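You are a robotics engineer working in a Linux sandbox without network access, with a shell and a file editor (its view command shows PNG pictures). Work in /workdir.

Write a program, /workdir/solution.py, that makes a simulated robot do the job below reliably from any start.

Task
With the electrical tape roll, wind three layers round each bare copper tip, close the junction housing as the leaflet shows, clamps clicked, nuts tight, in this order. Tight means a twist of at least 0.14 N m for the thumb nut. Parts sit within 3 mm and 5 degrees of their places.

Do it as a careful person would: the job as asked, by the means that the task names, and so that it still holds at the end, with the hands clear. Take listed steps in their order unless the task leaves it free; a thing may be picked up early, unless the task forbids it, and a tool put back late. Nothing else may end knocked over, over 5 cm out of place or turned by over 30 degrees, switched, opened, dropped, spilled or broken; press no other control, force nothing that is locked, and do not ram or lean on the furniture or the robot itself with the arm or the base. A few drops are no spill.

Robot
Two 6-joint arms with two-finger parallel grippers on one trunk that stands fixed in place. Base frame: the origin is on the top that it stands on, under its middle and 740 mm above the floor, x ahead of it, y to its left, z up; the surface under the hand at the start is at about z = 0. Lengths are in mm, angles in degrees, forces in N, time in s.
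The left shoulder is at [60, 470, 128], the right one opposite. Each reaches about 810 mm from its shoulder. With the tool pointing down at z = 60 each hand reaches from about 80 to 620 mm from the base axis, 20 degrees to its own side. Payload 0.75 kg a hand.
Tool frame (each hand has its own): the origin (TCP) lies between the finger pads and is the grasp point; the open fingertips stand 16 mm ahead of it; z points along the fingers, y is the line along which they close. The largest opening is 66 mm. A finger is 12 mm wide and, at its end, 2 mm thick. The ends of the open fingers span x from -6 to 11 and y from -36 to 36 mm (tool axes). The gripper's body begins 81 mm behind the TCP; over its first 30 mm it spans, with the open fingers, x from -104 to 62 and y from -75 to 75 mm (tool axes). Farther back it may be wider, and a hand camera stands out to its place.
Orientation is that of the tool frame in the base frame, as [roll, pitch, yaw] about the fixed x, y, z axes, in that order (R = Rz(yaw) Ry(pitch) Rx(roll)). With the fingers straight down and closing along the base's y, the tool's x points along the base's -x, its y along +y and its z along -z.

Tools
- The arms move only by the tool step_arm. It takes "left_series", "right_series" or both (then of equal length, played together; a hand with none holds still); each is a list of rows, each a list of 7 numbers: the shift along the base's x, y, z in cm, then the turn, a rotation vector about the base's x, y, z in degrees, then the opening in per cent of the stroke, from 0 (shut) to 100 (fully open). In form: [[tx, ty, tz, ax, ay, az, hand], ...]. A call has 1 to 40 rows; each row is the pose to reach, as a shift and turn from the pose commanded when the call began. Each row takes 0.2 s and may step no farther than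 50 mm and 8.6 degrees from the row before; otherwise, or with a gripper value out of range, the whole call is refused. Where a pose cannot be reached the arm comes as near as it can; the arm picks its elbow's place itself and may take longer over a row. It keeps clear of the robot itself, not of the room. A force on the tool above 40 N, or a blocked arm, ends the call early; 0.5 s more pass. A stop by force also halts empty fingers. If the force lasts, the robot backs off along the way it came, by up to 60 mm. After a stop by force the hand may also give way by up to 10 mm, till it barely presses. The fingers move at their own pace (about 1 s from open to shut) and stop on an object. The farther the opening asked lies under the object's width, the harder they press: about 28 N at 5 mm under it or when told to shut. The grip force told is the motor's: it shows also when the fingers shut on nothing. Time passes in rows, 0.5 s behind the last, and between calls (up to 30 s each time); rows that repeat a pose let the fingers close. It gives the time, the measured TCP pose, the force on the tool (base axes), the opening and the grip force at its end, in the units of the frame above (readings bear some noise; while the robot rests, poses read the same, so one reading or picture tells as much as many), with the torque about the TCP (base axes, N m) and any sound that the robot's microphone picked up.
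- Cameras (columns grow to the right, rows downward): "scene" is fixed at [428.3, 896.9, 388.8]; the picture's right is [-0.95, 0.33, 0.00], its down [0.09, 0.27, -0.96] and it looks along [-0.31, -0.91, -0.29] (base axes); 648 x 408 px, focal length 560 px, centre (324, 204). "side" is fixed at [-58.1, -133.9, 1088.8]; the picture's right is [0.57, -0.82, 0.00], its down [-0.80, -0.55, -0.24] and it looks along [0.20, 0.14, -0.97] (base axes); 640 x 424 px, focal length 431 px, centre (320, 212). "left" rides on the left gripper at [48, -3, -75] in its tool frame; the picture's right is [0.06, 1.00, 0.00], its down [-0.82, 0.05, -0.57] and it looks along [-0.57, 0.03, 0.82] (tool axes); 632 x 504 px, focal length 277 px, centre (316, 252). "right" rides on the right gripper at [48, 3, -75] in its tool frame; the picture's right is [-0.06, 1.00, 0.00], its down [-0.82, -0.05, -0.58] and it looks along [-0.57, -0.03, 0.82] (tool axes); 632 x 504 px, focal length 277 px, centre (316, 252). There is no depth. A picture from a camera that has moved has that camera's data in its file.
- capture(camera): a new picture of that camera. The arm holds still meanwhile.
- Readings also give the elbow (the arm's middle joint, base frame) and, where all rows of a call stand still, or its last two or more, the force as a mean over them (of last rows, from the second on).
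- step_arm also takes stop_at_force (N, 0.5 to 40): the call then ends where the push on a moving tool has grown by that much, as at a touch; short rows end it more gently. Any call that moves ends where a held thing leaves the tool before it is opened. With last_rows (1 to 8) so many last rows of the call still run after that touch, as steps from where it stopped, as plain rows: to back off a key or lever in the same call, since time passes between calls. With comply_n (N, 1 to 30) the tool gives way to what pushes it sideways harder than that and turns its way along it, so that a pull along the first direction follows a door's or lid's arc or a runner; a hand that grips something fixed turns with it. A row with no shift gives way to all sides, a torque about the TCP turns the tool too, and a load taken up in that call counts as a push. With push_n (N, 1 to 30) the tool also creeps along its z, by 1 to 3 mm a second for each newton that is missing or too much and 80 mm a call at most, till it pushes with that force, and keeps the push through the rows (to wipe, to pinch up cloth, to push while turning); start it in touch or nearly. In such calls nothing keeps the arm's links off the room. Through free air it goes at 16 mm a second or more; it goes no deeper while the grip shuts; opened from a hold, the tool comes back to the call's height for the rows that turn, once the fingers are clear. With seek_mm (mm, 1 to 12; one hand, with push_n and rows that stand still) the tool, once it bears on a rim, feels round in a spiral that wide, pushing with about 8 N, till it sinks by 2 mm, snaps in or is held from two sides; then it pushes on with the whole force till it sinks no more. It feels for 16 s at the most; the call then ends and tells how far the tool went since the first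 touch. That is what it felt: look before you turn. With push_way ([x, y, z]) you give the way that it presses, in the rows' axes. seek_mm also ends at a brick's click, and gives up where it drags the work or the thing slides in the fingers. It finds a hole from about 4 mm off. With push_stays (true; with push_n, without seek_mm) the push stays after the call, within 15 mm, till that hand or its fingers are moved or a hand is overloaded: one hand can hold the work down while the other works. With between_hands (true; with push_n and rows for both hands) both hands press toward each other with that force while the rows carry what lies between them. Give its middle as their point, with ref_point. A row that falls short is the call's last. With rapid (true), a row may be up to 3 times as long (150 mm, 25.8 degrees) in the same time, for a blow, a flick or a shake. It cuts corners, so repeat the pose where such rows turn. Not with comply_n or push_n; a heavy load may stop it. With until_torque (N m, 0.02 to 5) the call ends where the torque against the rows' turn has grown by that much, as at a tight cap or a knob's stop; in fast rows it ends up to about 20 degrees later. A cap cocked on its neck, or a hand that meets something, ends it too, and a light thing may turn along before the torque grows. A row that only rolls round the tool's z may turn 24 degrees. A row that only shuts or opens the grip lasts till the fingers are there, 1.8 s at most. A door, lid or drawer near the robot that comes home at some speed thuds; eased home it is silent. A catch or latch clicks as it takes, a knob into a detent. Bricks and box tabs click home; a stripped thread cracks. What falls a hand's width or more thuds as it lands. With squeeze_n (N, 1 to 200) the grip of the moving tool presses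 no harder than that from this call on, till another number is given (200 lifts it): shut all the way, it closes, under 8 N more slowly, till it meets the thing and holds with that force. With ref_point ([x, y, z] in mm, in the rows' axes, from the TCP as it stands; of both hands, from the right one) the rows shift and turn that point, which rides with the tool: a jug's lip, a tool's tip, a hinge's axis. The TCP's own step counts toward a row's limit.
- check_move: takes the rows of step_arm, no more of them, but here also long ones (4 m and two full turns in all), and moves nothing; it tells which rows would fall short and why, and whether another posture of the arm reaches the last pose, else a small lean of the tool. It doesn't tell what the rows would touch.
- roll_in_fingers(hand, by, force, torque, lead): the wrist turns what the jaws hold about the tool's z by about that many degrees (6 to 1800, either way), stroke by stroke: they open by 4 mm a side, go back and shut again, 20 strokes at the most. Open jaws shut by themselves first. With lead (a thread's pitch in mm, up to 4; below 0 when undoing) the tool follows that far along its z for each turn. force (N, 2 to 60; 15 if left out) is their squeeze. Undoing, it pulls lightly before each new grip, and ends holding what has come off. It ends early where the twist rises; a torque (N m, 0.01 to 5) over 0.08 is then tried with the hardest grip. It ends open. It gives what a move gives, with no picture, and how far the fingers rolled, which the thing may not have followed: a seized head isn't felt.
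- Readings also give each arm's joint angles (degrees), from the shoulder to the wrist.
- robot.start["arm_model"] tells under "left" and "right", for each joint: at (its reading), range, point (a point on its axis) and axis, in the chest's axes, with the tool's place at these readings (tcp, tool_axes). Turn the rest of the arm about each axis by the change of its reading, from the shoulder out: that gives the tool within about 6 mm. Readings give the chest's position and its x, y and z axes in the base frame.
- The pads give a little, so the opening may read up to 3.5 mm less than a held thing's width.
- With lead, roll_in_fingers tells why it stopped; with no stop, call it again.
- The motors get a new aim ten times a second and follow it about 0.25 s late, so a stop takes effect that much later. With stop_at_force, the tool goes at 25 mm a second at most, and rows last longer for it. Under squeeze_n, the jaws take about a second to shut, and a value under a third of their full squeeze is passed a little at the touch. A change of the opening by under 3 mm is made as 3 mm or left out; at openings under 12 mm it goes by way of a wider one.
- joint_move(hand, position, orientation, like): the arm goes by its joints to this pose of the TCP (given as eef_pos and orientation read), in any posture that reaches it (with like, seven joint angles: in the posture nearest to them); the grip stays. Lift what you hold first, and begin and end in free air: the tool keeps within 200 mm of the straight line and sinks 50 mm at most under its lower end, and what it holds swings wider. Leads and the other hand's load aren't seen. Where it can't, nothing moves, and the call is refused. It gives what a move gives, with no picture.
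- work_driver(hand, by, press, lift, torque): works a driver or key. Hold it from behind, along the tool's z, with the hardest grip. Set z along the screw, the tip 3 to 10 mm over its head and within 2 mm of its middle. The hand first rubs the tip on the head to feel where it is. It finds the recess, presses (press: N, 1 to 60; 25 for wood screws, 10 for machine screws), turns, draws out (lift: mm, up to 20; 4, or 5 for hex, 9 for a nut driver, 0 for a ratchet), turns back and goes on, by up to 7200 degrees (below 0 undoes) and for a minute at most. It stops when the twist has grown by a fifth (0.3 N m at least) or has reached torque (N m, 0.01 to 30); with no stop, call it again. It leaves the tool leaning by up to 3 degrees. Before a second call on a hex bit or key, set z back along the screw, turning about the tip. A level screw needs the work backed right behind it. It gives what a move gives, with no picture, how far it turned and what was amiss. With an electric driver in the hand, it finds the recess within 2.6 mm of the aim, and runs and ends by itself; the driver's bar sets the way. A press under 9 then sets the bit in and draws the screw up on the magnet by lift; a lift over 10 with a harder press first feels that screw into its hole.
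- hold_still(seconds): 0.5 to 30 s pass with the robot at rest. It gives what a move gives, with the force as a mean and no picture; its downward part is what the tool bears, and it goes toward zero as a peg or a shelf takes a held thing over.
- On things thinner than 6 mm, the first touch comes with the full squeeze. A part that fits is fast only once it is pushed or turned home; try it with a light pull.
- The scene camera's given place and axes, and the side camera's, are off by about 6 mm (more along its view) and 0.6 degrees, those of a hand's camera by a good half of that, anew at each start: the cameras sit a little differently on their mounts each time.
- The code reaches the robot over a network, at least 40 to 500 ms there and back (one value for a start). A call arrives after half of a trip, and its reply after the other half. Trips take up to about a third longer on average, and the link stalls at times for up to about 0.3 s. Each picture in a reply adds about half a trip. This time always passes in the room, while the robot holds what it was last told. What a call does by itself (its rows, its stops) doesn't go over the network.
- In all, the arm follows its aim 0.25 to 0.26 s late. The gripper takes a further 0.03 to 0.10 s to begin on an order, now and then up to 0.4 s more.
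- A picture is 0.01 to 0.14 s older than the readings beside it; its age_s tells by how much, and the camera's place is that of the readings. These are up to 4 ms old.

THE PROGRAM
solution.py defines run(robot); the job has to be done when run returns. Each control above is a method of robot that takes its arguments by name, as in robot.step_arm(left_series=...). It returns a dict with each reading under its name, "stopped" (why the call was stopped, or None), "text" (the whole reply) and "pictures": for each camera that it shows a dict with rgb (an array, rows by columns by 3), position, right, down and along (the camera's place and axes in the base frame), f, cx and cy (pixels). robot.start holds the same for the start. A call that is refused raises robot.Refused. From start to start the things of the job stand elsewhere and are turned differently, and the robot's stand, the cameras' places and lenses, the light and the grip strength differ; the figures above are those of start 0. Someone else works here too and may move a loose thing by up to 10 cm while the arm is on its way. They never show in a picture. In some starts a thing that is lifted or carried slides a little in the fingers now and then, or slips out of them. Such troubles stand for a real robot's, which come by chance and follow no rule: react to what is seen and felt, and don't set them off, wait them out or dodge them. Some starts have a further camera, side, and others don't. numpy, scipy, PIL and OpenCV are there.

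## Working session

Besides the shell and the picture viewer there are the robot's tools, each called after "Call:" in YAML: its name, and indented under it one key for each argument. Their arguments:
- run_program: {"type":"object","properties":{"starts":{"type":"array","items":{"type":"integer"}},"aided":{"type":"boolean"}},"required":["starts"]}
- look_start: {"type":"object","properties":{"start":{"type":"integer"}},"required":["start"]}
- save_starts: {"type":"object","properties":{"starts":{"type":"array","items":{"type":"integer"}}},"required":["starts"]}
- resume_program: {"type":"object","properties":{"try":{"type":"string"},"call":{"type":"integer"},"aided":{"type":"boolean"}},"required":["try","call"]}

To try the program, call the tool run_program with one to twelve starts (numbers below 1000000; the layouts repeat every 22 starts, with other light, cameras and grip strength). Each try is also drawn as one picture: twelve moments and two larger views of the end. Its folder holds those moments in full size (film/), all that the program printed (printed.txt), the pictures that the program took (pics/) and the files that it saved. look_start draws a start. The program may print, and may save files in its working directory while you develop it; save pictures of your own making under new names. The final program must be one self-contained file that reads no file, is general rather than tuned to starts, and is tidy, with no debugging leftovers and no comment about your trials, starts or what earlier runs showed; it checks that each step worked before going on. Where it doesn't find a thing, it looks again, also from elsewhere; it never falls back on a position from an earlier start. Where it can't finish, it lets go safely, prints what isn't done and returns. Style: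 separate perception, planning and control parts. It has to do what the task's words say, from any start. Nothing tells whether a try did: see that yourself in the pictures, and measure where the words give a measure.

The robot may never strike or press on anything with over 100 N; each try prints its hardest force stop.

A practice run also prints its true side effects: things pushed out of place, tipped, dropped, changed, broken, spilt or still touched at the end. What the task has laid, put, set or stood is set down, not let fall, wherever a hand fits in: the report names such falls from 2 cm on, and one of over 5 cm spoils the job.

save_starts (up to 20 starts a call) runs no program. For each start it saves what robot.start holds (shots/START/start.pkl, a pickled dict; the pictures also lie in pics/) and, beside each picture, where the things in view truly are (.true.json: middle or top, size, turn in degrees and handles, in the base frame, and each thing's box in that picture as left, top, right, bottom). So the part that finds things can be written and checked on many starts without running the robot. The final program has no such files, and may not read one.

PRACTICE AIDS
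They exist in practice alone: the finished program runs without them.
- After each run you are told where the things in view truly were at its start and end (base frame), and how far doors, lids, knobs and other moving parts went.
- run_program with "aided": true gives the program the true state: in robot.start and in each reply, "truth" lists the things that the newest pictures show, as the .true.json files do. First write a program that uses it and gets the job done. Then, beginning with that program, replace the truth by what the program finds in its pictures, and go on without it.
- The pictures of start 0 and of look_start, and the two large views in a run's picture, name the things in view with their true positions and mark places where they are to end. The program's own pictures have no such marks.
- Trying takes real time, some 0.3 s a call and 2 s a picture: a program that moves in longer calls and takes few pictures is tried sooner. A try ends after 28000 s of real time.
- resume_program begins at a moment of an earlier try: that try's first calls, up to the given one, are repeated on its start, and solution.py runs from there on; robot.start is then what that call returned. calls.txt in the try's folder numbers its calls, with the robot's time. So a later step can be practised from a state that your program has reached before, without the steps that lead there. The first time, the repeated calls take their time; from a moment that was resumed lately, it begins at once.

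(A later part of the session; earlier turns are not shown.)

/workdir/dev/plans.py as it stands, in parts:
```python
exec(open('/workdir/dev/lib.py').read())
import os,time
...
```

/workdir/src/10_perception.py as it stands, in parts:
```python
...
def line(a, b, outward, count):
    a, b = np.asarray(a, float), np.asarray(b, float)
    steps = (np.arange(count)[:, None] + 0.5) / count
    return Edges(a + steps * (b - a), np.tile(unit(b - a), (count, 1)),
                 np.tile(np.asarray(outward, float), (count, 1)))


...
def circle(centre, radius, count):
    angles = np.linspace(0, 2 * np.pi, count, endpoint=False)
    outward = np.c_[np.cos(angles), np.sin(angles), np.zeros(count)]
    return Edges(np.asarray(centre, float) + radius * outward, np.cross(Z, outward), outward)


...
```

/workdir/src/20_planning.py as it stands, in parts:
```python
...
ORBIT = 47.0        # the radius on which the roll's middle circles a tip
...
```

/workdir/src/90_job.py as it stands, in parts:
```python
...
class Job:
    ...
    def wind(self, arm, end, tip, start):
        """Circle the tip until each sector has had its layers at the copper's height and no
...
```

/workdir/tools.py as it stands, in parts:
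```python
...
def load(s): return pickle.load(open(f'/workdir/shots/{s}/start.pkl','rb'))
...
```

Call:
run_program:
  starts: [31,37,27,36,40,41]
  aided: true

```text
start 31: the program ran to its end; ended at 565 s after 423 calls; force stops 0; side effects: none; picture: runs/016_start31/film.png
truly, at the start (base frame, mm): electrical tape roll middle [39.0, -326.0, 9.0], turned -61.0 degrees; junction housing middle [180.0, 0.0, 29.0], turned -90.0 degrees; junction cover middle [238.0, 447.0, 10.0], turned -55.0 degrees; lead clamp middle [88.0, 230.0, 8.0], turned -123.0 degrees; thumb nut middle [43.0, -105.0, 8.0], turned 116.0 degrees; lead clamp middle [20.0, 280.0, 8.0], turned -42.0 degrees; thumb nut middle [92.0, -173.0, 8.0], turned 148.0 degrees; taping card middle [492.0, -294.0, 133.0], turned -81.0 degrees; jointed plug lead middle [311.0, 281.0, 5.0]; dead lead plug middle [361.0, 490.0, 8.0], turned -175.0 degrees; leaflet middle [497.0, 98.0, 133.0], turned -88.0 degrees; red twisted joint middle [166.0, 45.0, 62.0], turned to 0.0 degrees (shut 0.0, open 90.0)
truly, at the end (base frame, mm): electrical tape roll middle [39.0, -328.0, 9.0], turned 16.0 degrees; junction housing middle [180.0, 0.0, 29.0], turned -90.0 degrees; junction cover middle [238.0, 447.0, 10.0], turned -55.0 degrees; lead clamp middle [88.0, 230.0, 8.0], turned -123.0 degrees; thumb nut middle [43.0, -105.0, 8.0], turned 116.0 degrees; lead clamp middle [20.0, 280.0, 8.0], turned -42.0 degrees; thumb nut middle [92.0, -173.0, 8.0], turned 148.0 degrees; jointed plug lead middle [311.0, 281.0, 5.0]; dead lead plug middle [361.0, 490.0, 8.0], turned -175.0 degrees; taping card middle [492.0, -294.0, 133.0], turned -81.0 degrees; blue twisted joint middle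 [194.0, -45.0, 62.0], turned to 0.1 degrees (shut 0.0, open 90.0); red twisted joint middle [166.0, 45.0, 62.0], turned to 0.5 degrees (shut 0.0, open 90.0); leaflet middle [497.0, 98.0, 133.0], turned -88.0 degrees
truly, parts that move: red twisted joint turns from 0 (shut) to 90 (open) degrees: 0 at the start, 0 to 0.5 on the way, 0.5 at the end; blue twisted joint turns from 0 (shut) to 90 (open) degrees: 0 at the start, 0 to 0.6 on the way, 0.1 at the end
All steps are done.

start 37: the program ran to its end; ended at 646 s after 390 calls; force stops 0; side effects: none; picture: runs/016_start37/film.png
truly, at the start (base frame, mm): electrical tape roll middle [60.0, -325.0, 9.0], turned -130.0 degrees; junction housing middle [180.0, -100.0, 29.0], turned -90.0 degrees; junction cover middle [104.0, 223.0, 10.0], turned -173.0 degrees; lead clamp middle [112.0, 114.0, 8.0], turned -109.0 degrees; thumb nut middle [270.0, -483.0, 8.0], turned 104.0 degrees; lead clamp middle [51.0, -110.0, 8.0], turned 146.0 degrees; thumb nut middle [191.0, -542.0, 8.0], turned 102.0 degrees; dead lead plug middle [361.0, 390.0, 8.0], turned -175.0 degrees; taping card middle [478.0, -354.0, 133.0], turned -88.0 degrees; jointed plug lead middle [310.0, 181.0, 5.0]; blue twisted joint middle [194.0, -145.0, 62.0], turned to 0.0 degrees (shut 0.0, open 90.0)
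truly, at the end (base frame, mm): electrical tape roll middle [63.0, -325.0, 9.0], turned 19.0 degrees; junction housing middle [180.0, -100.0, 29.0], turned -90.0 degrees; junction cover middle [104.0, 223.0, 10.0], turned -173.0 degrees; lead clamp middle [112.0, 114.0, 8.0], turned -109.0 degrees; thumb nut middle [270.0, -483.0, 8.0], turned 104.0 degrees; lead clamp middle [51.0, -110.0, 8.0], turned 146.0 degrees; thumb nut middle [191.0, -542.0, 8.0], turned 102.0 degrees; dead lead plug middle [361.0, 390.0, 8.0], turned -175.0 degrees; taping card middle [478.0, -354.0, 133.0], turned -88.0 degrees; blue twisted joint middle [194.0, -145.0, 62.0], turned to -0.0 degrees (shut 0.0, open 90.0); jointed plug lead middle [310.0, 181.0, 5.0]; red twisted joint middle [166.0, -55.0, 62.0], turned to 0.8 degrees (shut 0.0, open 90.0)
truly, parts that move: blue twisted joint turns from 0 (shut) to 90 (open) degrees: 0 at the start, 0 to 0.7 on the way, -0 at the end; red twisted joint turns from 0 (shut) to 90 (open) degrees: 0 at the start, 0 to 0.8 on the way, 0.8 at the end
All steps are done.

start 27: the program ran to its end; ended at 490 s after 364 calls; force stops 0; side effects: none; picture: runs/016_start27/film.png
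truly, at the start (base frame, mm): electrical tape roll middle [287.0, -429.0, 9.0], turned -38.0 degrees; junction housing middle [180.0, -100.0, 29.0], turned -90.0 degrees; junction cover middle [262.0, 208.0, 10.0], turned -83.0 degrees; lead clamp middle [99.0, 106.0, 8.0], turned -89.0 degrees; thumb nut middle [81.0, -343.0, 8.0], turned 135.0 degrees; lead clamp middle [94.0, 184.0, 8.0], turned -146.0 degrees; thumb nut middle [29.0, -234.0, 8.0], turned 112.0 degrees; taping card middle [520.0, -406.0, 133.0], turned -89.0 degrees; dead lead plug middle [361.0, 390.0, 8.0], turned -175.0 degrees; jointed plug lead middle [311.0, 181.0, 5.0]; blue twisted joint middle [194.0, -145.0, 62.0], turned to 0.0 degrees (shut 0.0, open 90.0)
truly, at the end (base frame, mm): electrical tape roll middle [287.0, -427.0, 9.0], turned -38.0 degrees; junction housing middle [180.0, -100.0, 29.0], turned -90.0 degrees; junction cover middle [262.0, 208.0, 10.0], turned -83.0 degrees; lead clamp middle [99.0, 106.0, 8.0], turned -89.0 degrees; thumb nut middle [81.0, -343.0, 8.0], turned 135.0 degrees; lead clamp middle [94.0, 184.0, 8.0], turned -146.0 degrees; thumb nut middle [29.0, -234.0, 8.0], turned 112.0 degrees; dead lead plug middle [361.0, 390.0, 8.0], turned -175.0 degrees; blue twisted joint middle [194.0, -145.0, 62.0], turned to -0.0 degrees (shut 0.0, open 90.0); jointed plug lead middle [311.0, 181.0, 5.0]; taping card middle [520.0, -406.0, 133.0], turned -89.0 degrees; red twisted joint middle [166.0, -55.0, 62.0], turned to 0.7 degrees (shut 0.0, open 90.0)
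truly, parts that move: blue twisted joint turns from 0 (shut) to 90 (open) degrees: 0 at the start, 0 to 0.5 on the way, -0 at the end; red twisted joint turns from 0 (shut) to 90 (open) degrees: 0 at the start, 0 to 0.7 on the way, 0.7 at the end
All steps are done.

start 36: the program ran to its end; ended at 488 s after 366 calls; force stops 0; side effects: none; picture: runs/016_start36/film.png
truly, at the start (base frame, mm): electrical tape roll middle [49.0, -289.0, 9.0], turned -30.0 degrees; junction housing middle [180.0, 0.0, 29.0], turned -90.0 degrees; junction cover middle [56.0, 210.0, 10.0], turned -173.0 degrees; lead clamp middle [278.0, -56.0, 8.0], turned -16.0 degrees; thumb nut middle [198.0, -353.0, 8.0], turned -50.0 degrees; lead clamp middle [48.0, 328.0, 8.0], turned 35.0 degrees; thumb nut middle [272.0, -298.0, 8.0], turned -119.0 degrees; dead lead plug middle [361.0, 490.0, 8.0], turned -175.0 degrees; taping card middle [503.0, -280.0, 133.0], turned -104.0 degrees; jointed plug lead middle [311.0, 281.0, 5.0]; leaflet middle [492.0, 147.0, 133.0], turned -89.0 degrees
truly, at the end (base frame, mm): electrical tape roll middle [52.0, -288.0, 9.0], turned -30.0 degrees; junction housing middle [180.0, 0.0, 29.0], turned -90.0 degrees; junction cover middle [56.0, 210.0, 10.0], turned -173.0 degrees; lead clamp middle [278.0, -56.0, 8.0], turned -16.0 degrees; thumb nut middle [198.0, -353.0, 8.0], turned -50.0 degrees; lead clamp middle [48.0, 328.0, 8.0], turned 35.0 degrees; thumb nut middle [272.0, -298.0, 8.0], turned -119.0 degrees; jointed plug lead middle [311.0, 281.0, 5.0]; dead lead plug middle [361.0, 490.0, 8.0], turned -175.0 degrees; taping card middle [503.0, -280.0, 133.0], turned -104.0 degrees; blue twisted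 joint middle [194.0, -45.0, 62.0], turned to -0.0 degrees (shut 0.0, open 90.0); red twisted joint middle [166.0, 45.0, 62.0], turned to 0.6 degrees (shut 0.0, open 90.0); leaflet middle [492.0, 147.0, 133.0], turned -89.0 degrees
truly, parts that move: red twisted joint turns from 0 (shut) to 90 (open) degrees: 0 at the start, 0 to 0.6 on the way, 0.6 at the end; blue twisted joint turns from 0 (shut) to 90 (open) degrees: 0 at the start, 0 to 0.5 on the way, -0 at the end
All steps are done.

start 40: the program ran to its end; ended at 620 s after 492 calls; force stops 0; side effects: none; picture: runs/016_start40/film.png
truly, at the start (base frame, mm): electrical tape roll middle [175.0, -287.0, 9.0], turned 8.0 degrees; junction housing middle [180.0, 0.0, 29.0], turned -90.0 degrees; junction cover middle [163.0, 294.0, 10.0], turned -25.0 degrees; lead clamp middle [92.0, 99.0, 8.0], turned 72.0 degrees; thumb nut middle [30.0, -202.0, 8.0], turned -63.0 degrees; lead clamp middle [84.0, 180.0, 8.0], turned -13.0 degrees; thumb nut middle [325.0, -64.0, 8.0], turned -32.0 degrees; blue twisted joint middle [194.0, -45.0, 62.0], turned to 0.0 degrees (shut 0.0, open 90.0); red twisted joint middle [166.0, 45.0, 62.0], turned to 0.0 degrees (shut 0.0, open 90.0); leaflet middle [529.0, 142.0, 133.0], turned -89.0 degrees; taping card middle [482.0, -266.0, 133.0], turned -79.0 degrees; jointed plug lead middle [310.0, 281.0, 5.0]
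truly, at the end (base frame, mm): electrical tape roll middle [176.0, -285.0, 9.0], turned 6.0 degrees; junction housing middle [180.0, 0.0, 29.0], turned -90.0 degrees; junction cover middle [163.0, 294.0, 10.0], turned -25.0 degrees; lead clamp middle [92.0, 99.0, 8.0], turned 72.0 degrees; thumb nut middle [30.0, -202.0, 8.0], turned -63.0 degrees; lead clamp middle [84.0, 180.0, 8.0], turned -13.0 degrees; thumb nut middle [325.0, -64.0, 8.0], turned -32.0 degrees; jointed plug lead middle [310.0, 281.0, 5.0]; dead lead plug middle [361.0, 490.0, 8.0], turned -175.0 degrees; taping card middle [482.0, -266.0, 133.0], turned -79.0 degrees; blue twisted joint middle [194.0, -45.0, 62.0], turned to -0.0 degrees (shut 0.0, open 90.0); red twisted joint middle [166.0, 45.0, 62.0], turned to 0.6 degrees (shut 0.0, open 90.0); leaflet middle [529.0, 142.0, 133.0], turned -89.0 degrees
truly, parts that move: blue twisted joint turns from 0 (shut) to 90 (open) degrees: 0 at the start, 0 to 0.5 on the way, -0 at the end; red twisted joint turns from 0 (shut) to 90 (open) degrees: 0 at the start, 0 to 0.6 on the way, 0.6 at the end
All steps are done.

start 41: the program ran to its end; ended at 437 s after 364 calls; force stops 0; side effects: none; picture: runs/016_start41/film.png
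truly, at the start (base frame, mm): electrical tape roll middle [16.0, -184.0, 9.0], turned -169.0 degrees; junction housing middle [180.0, 0.0, 29.0], turned -90.0 degrees; junction cover middle [206.0, 334.0, 10.0], turned -95.0 degrees; lead clamp middle [121.0, 219.0, 8.0], turned -20.0 degrees; thumb nut middle [136.0, -302.0, 8.0], turned 17.0 degrees; lead clamp middle [14.0, 193.0, 8.0], turned 162.0 degrees; thumb nut middle [195.0, -272.0, 8.0], turned 9.0 degrees; leaflet middle [525.0, 143.0, 133.0], turned -87.0 degrees; red twisted joint middle [166.0, 45.0, 62.0], turned to 0.0 degrees (shut 0.0, open 90.0); blue twisted joint middle [194.0, -45.0, 62.0], turned to 0.0 degrees (shut 0.0, open 90.0); taping card middle [471.0, -247.0, 133.0], turned -91.0 degrees; jointed plug lead middle [310.0, 281.0, 5.0]; dead lead plug middle [361.0, 490.0, 8.0], turned -175.0 degrees
truly, at the end (base frame, mm): electrical tape roll middle [19.0, -183.0, 9.0], turned -169.0 degrees; junction housing middle [180.0, 0.0, 29.0], turned -90.0 degrees; junction cover middle [206.0, 334.0, 10.0], turned -95.0 degrees; lead clamp middle [121.0, 219.0, 8.0], turned -20.0 degrees; thumb nut middle [136.0, -302.0, 8.0], turned 17.0 degrees; lead clamp middle [14.0, 193.0, 8.0], turned 162.0 degrees; thumb nut middle [195.0, -272.0, 8.0], turned 9.0 degrees; jointed plug lead middle [310.0, 281.0, 5.0]; dead lead plug middle [361.0, 490.0, 8.0], turned -175.0 degrees; taping card middle [471.0, -247.0, 133.0], turned -91.0 degrees; blue twisted joint middle [194.0, -45.0, 62.0], turned to -0.0 degrees (shut 0.0, open 90.0); red twisted joint middle [166.0, 45.0, 62.0], turned to 0.6 degrees (shut 0.0, open 90.0); leaflet middle [525.0, 143.0, 133.0], turned -87.0 degrees
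truly, parts that move: red twisted joint turns from 0 (shut) to 90 (open) degrees: 0 at the start, 0 to 0.6 on the way, 0.6 at the end; blue twisted joint turns from 0 (shut) to 90 (open) degrees: 0 at the start, 0 to 0.5 on the way, -0 at the end
All steps are done.
```

```bash
cd /workdir && cat > dev/wind.py <<'E'
exec(open('/workdir/dev/lib.py').read())
run=sys.argv[1]
fs=sorted(glob.glob(f'/workdir/runs/{run}*/wind.pkl'))
im=np.full((220*len(fs),1900,3),255,np.uint8)
for k,f in enumerate(fs):
    W=pickle.load(open(f,'rb'));y0=220*k+110
    for z in(-4,-2,0,2,4): cv2.line(im,(0,y0-z*18),(1900,y0-z*18),(200,200,200) if z else (120,120,120))
    z=np.array([w['d'][2] for w in W]);r=np.array([np.hypot(*w['d'][:2]) for w in W]);s=min(9,1880/max(len(W),1))
    for v,c in((z,(255,0,0)),((r-ORBIT)/2,(0,120,255))):
        cv2.polylines(im,[np.c_[10+s*np.arange(len(v)),y0-18*v].astype(np.int32)],False,c,1,cv2.LINE_AA)
    for i,w in enumerate(W[1:],1):
        if np.sign(w['want'][2]-W[i-1]['want'][2])!=np.sign(W[i-1]['want'][2]-W[i-2]['want'][2]): cv2.circle(im,(int(10+s*i),int(y0-18*z[i])),3,(0,0,0),-1)
    cv2.putText(im,f[14:25],(5,y0-90),0,.5,(0,0,0))
    if len(W): print(f[14:25],len(W),'z sd %.2f  >2: %.0f%% >3: %.0f%%'%(z.std(),100*np.mean(abs(z)>2),100*np.mean(abs(z)>3)),'r sd %.1f'%r.std(),'band',W[-1]['state'][:,1],'give',W[-1]['state'][:,2].round(3))
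Image.fromarray(im).save('/tmp/m.png')
E
python dev/wind.py 016; cat runs/016_start*/printed.txt | grep -v "^All"; grep -h TROUBLE runs/016*/trace.txt; grep -h "^TRUE" runs/016_start40/trace.txt | head -34 | cut -c1-150
```

```text
016_start27 198 z sd 0.77  >2: 3% >3: 1% r sd 0.5 band [0.37 0.59 0.39 0.12 0.08 0.26] give [0.1  0.03 0.03 0.14 0.09 0.  ]
016_start31 198 z sd 1.03  >2: 6% >3: 2% r sd 0.7 band [0.31 0.65 0.47 0.14 0.08 0.3 ] give [0.1  0.01 0.02 0.16 0.1  0.  ]
016_start36 198 z sd 1.02  >2: 4% >3: 2% r sd 0.6 band [0.33 0.69 0.42 0.09 0.08 0.27] give [0.1  0.02 0.03 0.16 0.09 0.  ]
016_start37 198 z sd 0.65  >2: 1% >3: 1% r sd 0.5 band [0.3  0.59 0.46 0.13 0.1  0.18] give [0.1  0.02 0.04 0.14 0.09 0.  ]
016_start40 198 z sd 1.30  >2: 6% >3: 4% r sd 0.5 band [0.3  0.65 0.42 0.11 0.1  0.24] give [0.1  0.01 0.04 0.14 0.07 0.  ]
016_start41 198 z sd 0.90  >2: 5% >3: 2% r sd 0.5 band [0.36 0.65 0.38 0.13 0.08 0.19] give [0.1  0.02 0.04 0.14 0.07 0.  ]
TRUE roll [([158.0, 90.0, 97.0], 1, -46.0)] est [151.4  92.2  96.1] tip [159.8  45.9  95.8]
TRUE roll [([210.0, 52.0, 95.0], 5, -46.0)] est [204.7  54.   94.1] tip [159.8  45.9  95.8]
TRUE roll [([175.0, -2.0, 97.0], 1, -46.0)] est [168.9  -0.1  96.1] tip [159.8  45.9  95.8]
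TRUE roll [([120.0, 36.0, 98.0], 1, -46.0)] est [114.3  37.4  97.5] tip [159.8  45.9  95.8]
TRUE roll [([158.0, 90.0, 96.0], 1, -46.0)] est [152.   92.8  96.3] tip [159.8  45.9  95.8]
TRUE roll [([211.0, 53.0, 96.0], 1, -46.0)] est [205.5  54.9  95.4] tip [159.8  45.9  95.8]
TRUE roll [([174.0, -3.0, 98.0], 2, -46.0)] est [168.7  -0.4  96.9] tip [159.8  45.9  95.8]
TRUE roll [([120.0, 35.0, 96.0], 1, -46.0)] est [113.9  36.7  95.5] tip [159.8  45.9  95.8]
TRUE roll [([158.0, 91.0, 96.0], 1, -46.0)] est [151.6  92.3  95.9] tip [159.8  45.9  95.8]
TRUE roll [([211.0, 52.0, 95.0], 1, -46.0)] est [205.2  54.6  95.1] tip [159.8  45.9  95.8]
TRUE roll [([174.0, -2.0, 97.0], 1, -46.0)] est [168.3  -0.3  95.9] tip [159.8  45.9  95.8]
TRUE roll [([121.0, 36.0, 97.0], 0, -46.0)] est [114.4  37.2  96.3] tip [159.8  45.9  95.8]
TRUE roll [([158.0, 91.0, 95.0], 0, -46.0)] est [151.7  91.9  95.6] tip [159.8  45.9  95.8]
TRUE roll [([211.0, 54.0, 95.0], 1, -46.0)] est [205.6  55.4  95.2] tip [159.8  45.9  95.8]
TRUE roll [([174.0, -2.0, 97.0], 1, -46.0)] est [168.   -0.6  96.1] tip [159.8  45.9  95.8]
TRUE roll [([120.0, 36.0, 97.0], 1, -46.0)] est [114.3  37.5  96.5] tip [159.8  45.9  95.8]
TRUE roll [([186.0, 0.0, 96.0], 1, -46.0)] est [180.3   1.6  95.8] tip [188.1 -44.   95.8]
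TRUE roll [([240.0, -36.0, 96.0], 0, -46.0)] est [234.3 -34.6  95.4] tip [188.1 -44.   95.8]
TRUE roll [([202.0, -91.0, 96.0], 0, -46.0)] est [196.  -90.2  95.9] tip [188.1 -44.   95.8]
TRUE roll [([148.0, -54.0, 97.0], 0, -46.0)] est [142.  -52.5  96. ] tip [188.1 -44.   95.8]
TRUE roll [([185.0, 1.0, 96.0], 0, -46.0)] est [179.3   2.5  96.1] tip [188.1 -44.   95.8]
TRUE roll [([240.0, -36.0, 95.0], 0, -46.0)] est [233.7 -34.9  95.1] tip [188.1 -44.   95.8]
TRUE roll [([202.0, -91.0, 96.0], 1, -46.0)] est [197.3 -90.3  96.2] tip [188.1 -44.   95.8]
TRUE roll [([147.0, -53.0, 96.0], 0, -46.0)] est [141.  -52.6  95.5] tip [188.1 -44.   95.8]
TRUE roll [([186.0, 1.0, 96.0], 1, -46.0)] est [180.    2.1  95.8] tip [188.1 -44.   95.8]
TRUE roll [([239.0, -36.0, 96.0], 1, -46.0)] est [234.  -34.5  96.1] tip [188.1 -44.   95.8]
TRUE roll [([202.0, -91.0, 96.0], 1, -46.0)] est [196.4 -90.6  95.8] tip [188.1 -44.   95.8]
TRUE roll [([147.0, -55.0, 96.0], 1, -46.0)] est [141.7 -53.6  95.9] tip [188.1 -44.   95.8]
TRUE roll [([186.0, 0.0, 96.0], 1, -46.0)] est [179.6   1.6  95.9] tip [188.1 -44.   95.8]
TRUE roll [([240.0, -36.0, 96.0], 1, -46.0)] est [234.1 -35.2  95.5] tip [188.1 -44.   95.8]
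TRUE roll [([202.0, -91.0, 96.0], 0, -46.0)] est [196.9 -90.4  95.5] tip [188.1 -44.   95.8]
TRUE roll [([148.0, -53.0, 97.0], 0, -46.0)] est [142.3 -52.4  96.2] tip [188.1 -44.   95.8]
```

View /tmp/m.png

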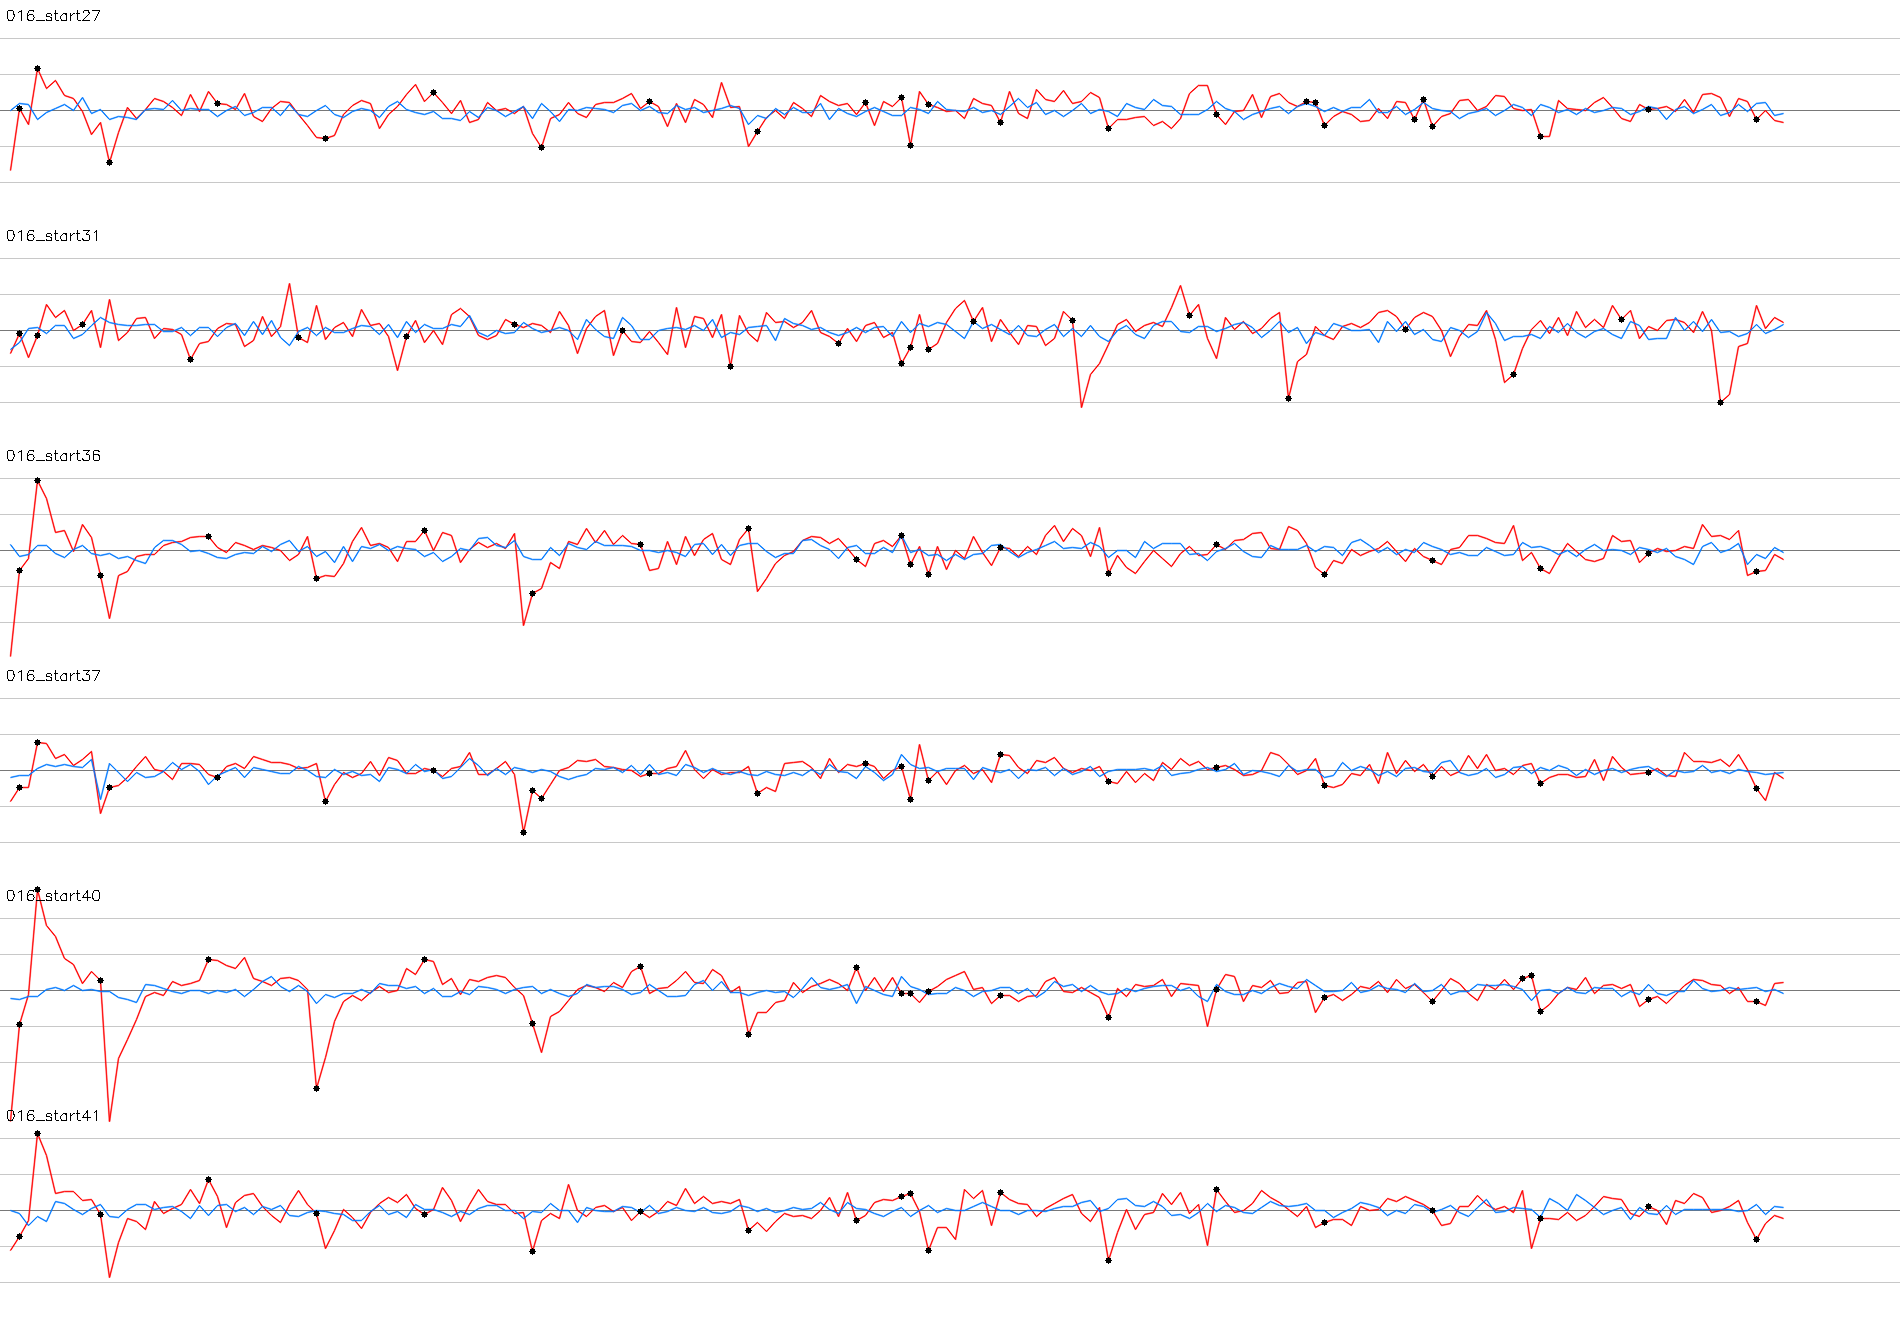

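```bash
cd /workdir && ls && wc -l src/*.py && cat build.sh && cat src/90_job.py
```

```text
__pycache__
build.sh
dev
pics
runs
shots
solution.py
src
start0
tools.py
  156 src/00_geometry.py
  316 src/10_perception.py
  271 src/14_parts.py
   32 src/16_joints.py
   76 src/18_errors.py
  331 src/20_planning.py
  273 src/30_control.py
  346 src/40_workbench.py
  232 src/90_job.py
 2033 total
#!/bin/bash
cd /workdir
if [ -z "$1" ]; then cat src/*.py > solution.py; else cat src/*.py dev/head.py "$@" > solution.py; fi
python -m py_compile solution.py


# ======================================================================================
# The job
# ======================================================================================

class Job:
    """The steps of the job. Each one checks its result, and can be begun anew after a trouble."""

    ATTEMPTS = 4
    LAYERS, OVERLAP = 3, 0.5        # turns of tape
    TEAR_HEIGHT = 230.0
    STROKE_START, STROKE = -150.0, 300.0        # of the last joint, when it turns a nut

    def __init__(self, robot):
        self.bench = Workbench(robot)
        self.begun_nuts = {}        # for each end, the arm that went to its stud and the nut's pose

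    @property
    def scene(self):
        return self.bench.scene

    def steps(self):
        ends = {1: "left", -1: "right"}
        return ([("finding the housing and the parts", self.bench.get_bearings)]
                + [(f"taping the {ends[side]} tip", partial(self.tape, side)) for side in ends]
                + [("putting the roll back", self.put_roll_back)]
                + [(f"bending the {ends[side]} joint", partial(self.bend, side)) for side in ends]
                + [(f"the {ends[side]} clamp", partial(self.clamp, side)) for side in ends]
                + [("the cover", self.cover)]
                + [(f"the {ends[side]} nut", partial(self.nut, side)) for side in ends])

    # ---- Tape

    def holder(self):
        return next((arm for arm in self.bench.arms if arm.held), None)

    def tape(self, side):
        arm = self.holder()
        errand = taping_errand(self.scene, (1, -1))
        if not arm:
            arm, _ = self.bench.fetch(errand)
        _, level = best_pose(self.scene, arm, arm.held.part, arm.held.grasp, errand.goals,
                             errand.shifts)
        tip = Pose(copper(self.scene, side), level.R)
        start = touching_side(arm, arm.placing(tip), tip.p)
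        for _ in range(2):
            self.stick_on(arm, tip, start)
            wound = self.wind(arm, self.scene.end(side), tip, start)
            arm.go(arm.pose.shifted(Z * 90), 70, touching=True)
            arm.go(lifted(arm, arm.pose, self.TEAR_HEIGHT - 90), 70, touching=True)
            if wound:
                return
        raise Trouble("the tape does not cover the copper")

    def stick_on(self, arm, tip, start):
        """Press the roll's rim on the copper."""
        outward = heading(start)
        self.bench.travel(arm, arm.placing(tip.shifted(ORBIT * outward + Z * 40)), within=3)
        self.bench.look_at_held(arm)
        self.bench.align(arm, tip.shifted((ROLL.half[0] + 12) * outward), 0.8)
        arm.go(arm.placing(tip.shifted((ROLL.half[0] - 1) * outward)), 12, touching=True)

    def wind(self, arm, end, tip, start):
        """Circle the tip until each sector has had its layers at the copper's height and no
        copper shows. Returns whether that came about."""
        def swing(angles):
            stopped = arm.follow([arm.placing(tip.shifted(ORBIT * heading(a))) for a in angles])
            if stopped:
                raise Trouble(f"the roll was held up: {stopped}")

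        arm.tether = tip.p
        for _ in range(3):
            swing([start] * 2)
        for step in range(24 * 4):
            swing(start - 15 * step - np.array([5, 10, 15]))
            if step % 6 == 5:
                view = self.bench.look_at_held(arm)
                if step % 24 == 23:
                    bare_copper(view, end)
        arm.tether = None
        return True

    def put_roll_back(self):
        bench, arm, home = self.bench, self.holder(), self.bench.homes[ROLL]
        if arm and not bench.set_down_at_one_of(arm, [home]):
            if not bench.set_down_at_one_of(arm, alike(ROLL, home)):
                bench.put_aside(arm)
        roll = bench.loose(ROLL)[0]
        if np.linalg.norm(roll.pose.p - home.p) > 15:
            bench.set_down(*bench.fetch(Errand(ROLL, alike(ROLL, home))))

    # ---- Joints, clamps and cover

    def bend(self, side):
        """Push a joint over into the box, with the hand of its own side."""
        bench, end = self.bench, self.scene.end(side)
        arm = next(arm for arm in bench.arms if arm.side == side)
        poses = [pusher(end, side, angle) for angle in np.linspace(-14, 103, 32)]
        arm.grip(arm.STROKE)
        bench.travel(arm, poses[0].shifted(Z * 60))
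        bench.sight_housing(arm)
        arm.grip(0)
        arm.move(poses[0], 50, within=1.5)
        bench.sight_housing(arm)
        arm.move(poses[0], 50, within=1.5)
        arm.follow(poses[1:], touching=True)
        arm.go(arm.pose.shifted(Z * 60), 50)
        arm.grip(arm.STROKE)
        if (joint_angle(bench.sight_housing(arm), end) or 0) < 78:
            raise Trouble("the joint does not lie flat")
        self.scene.upright.discard(side)

    def put_on(self, kind, seat, pins):
        """Fetch a part, slip it over its pins and leave it there."""
        bench = self.bench
        arm, seat = bench.fetch(Errand(kind, alike(kind, seat)))
        part = arm.held.part
        for each in bench.arms:
            each.sounds.clear()
        bench.slip_on(arm, seat, pins)
        bench.let_go(arm)
        bench.count_as_fitted(part, seat)
        bench.confirm(arm, part)
        return part

    def clamp(self, side):
        seat = self.scene.end(side) @ Pose((0, PIN_Y, BOARD[2] + CLAMP.half[2]))
        part = self.bench.part_at(CLAMP, seat) or self.put_on(CLAMP, seat, PIN_TOP - BOARD[2])
        for _ in range(2):
            self.bench.press_on(part, 30)
            if any(re.search("snap|click", sound) for arm in self.bench.arms for sound in arm.sounds):
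                return
        raise Trouble("the clamp does not click")

    def cover(self):
        bench, seat = self.bench, self.scene.housing @ Pose(Z * (BOX[2] + COVER.half[2]))
        if bench.part_at(COVER, seat):
            return
        # The cover hides the housing, so the empty hand takes its bearings there beforehand.
        plan = plan_carry(self.scene, bench.arms, bench.loose(COVER)[0],
                          Errand(COVER, alike(COVER, seat)))
        if plan.direct and plan.rating > 0:
            plan.arm.grip(plan.arm.STROKE)
            bench.travel(plan.arm, (plan.goal @ plan.grasp.tool).shifted(Z * 14), within=2)
            bench.sight_housing(plan.arm)
        self.put_on(COVER, seat, STUD_TOP - BOX[2])

    # ---- Nuts

    def nut(self, side):
        bench = self.bench
        part = side in self.begun_nuts and self.nut_on_stud(*self.begun_nuts[side])
        if not part:
            top = self.scene.end(side) @ Pose((0, STUD_Y, STUD_TOP + NUT.half[2]))
            arm, top = bench.fetch(Errand(NUT, alike(NUT, top), GRASPS[NUT][:1]))
            part = arm.held.part
            self.begun_nuts[side] = arm, min((top @ turn for turn in turns(5)), key=lambda pose: abs(
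                arm.chain.joints(arm.placing(pose))[5] - self.STROKE_START))
            self.start_thread(*self.begun_nuts[side])
        arm, top = self.begun_nuts[side]
        arm.held = None
        bench.count_as_fitted(part, top.shifted(-Z * 2))
        self.run_down(arm, part, top, side)
        bench.let_go(arm, 40)
        part.pose = top.shifted(-Z * THREAD_LENGTH)
        bench.confirm(arm, part)

    def nut_on_stud(self, arm, top):
        """The nut that an earlier attempt has left on this stud, or None."""
        part = Part(NUT, top.shifted(-Z * THREAD_LENGTH / 2))
        arm.grip(45)
        self.bench.travel(arm, (top @ GRASPS[NUT][0].tool).shifted(Z * 22), within=2)
        self.bench.sight_housing(arm)
        return part if self.bench.measure_fitted(arm, part) else None

    def start_thread(self, arm, top):
        """Turn the held nut onto its stud until it stands a light pull."""
        self.bench.travel(arm, arm.placing(top.shifted(Z * 35)), within=2)
        self.bench.look_at_held(arm)
        for _ in range(3):
            self.bench.lower_onto(arm, top, 3)
            arm.roll(self.STROKE, 60)
            before = arm.pose
            arm.go(before.shifted(Z * 8), 20, touching=True)
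            if arm.pose.p[2] < before.p[2] + 4:
                arm.go(before, 20, touching=True)
                return
            arm.go(before.shifted(Z * 20), 30)
            arm.roll(-self.STROKE, 110)
        raise Trouble("the nut does not take the thread")

    def regrip(self, arm, part, top, squeeze):
        """Open, turn back and take the nut anew where it is seen. Returns how far down it is."""
        arm.grip(32)
        arm.roll(self.STROKE_START - arm.q[5], 115)
        pose = self.bench.measure_fitted(arm, part) or part.pose
        part.pose = Pose((*top.p[:2], pose.p[2]), top.R)
        axes = pointing_down(arm.pose.yaw + 180)
        arm.move(grasp_at(pose.p, (2, 0, 10.5), axes), 20, within=1.2)
        arm.grip(0, squeeze_n=squeeze)
        return top.p[2] - pose.p[2]

    def run_down(self, arm, part, top, side):
        for _ in range(14):
            depth = self.regrip(arm, part, top, 12)
            stopped = arm.roll(self.STROKE, 75, until_torque=0.06)
            if (stopped or arm.gap < 17) and depth > THREAD_LENGTH - 2.5:
                break
        else:
            raise Trouble("the nut does not come down")


def run(robot):
    job = Job(robot)
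    steps = job.steps()
    for done, (name, step) in enumerate(steps):
        for attempt in range(job.ATTEMPTS):
            try:
                if attempt and done:
                    job.bench.free_hands()
                    job.bench.look_again()
                step()
                break
            except (Trouble, robot.Refused) as trouble:
                print(f"Trouble with {name}: {trouble}")
        else:
            print("Not done:", ", ".join(name for name, _ in steps[done:]))
            break
    else:
        print("All steps are done.")
    job.bench.free_hands()
```

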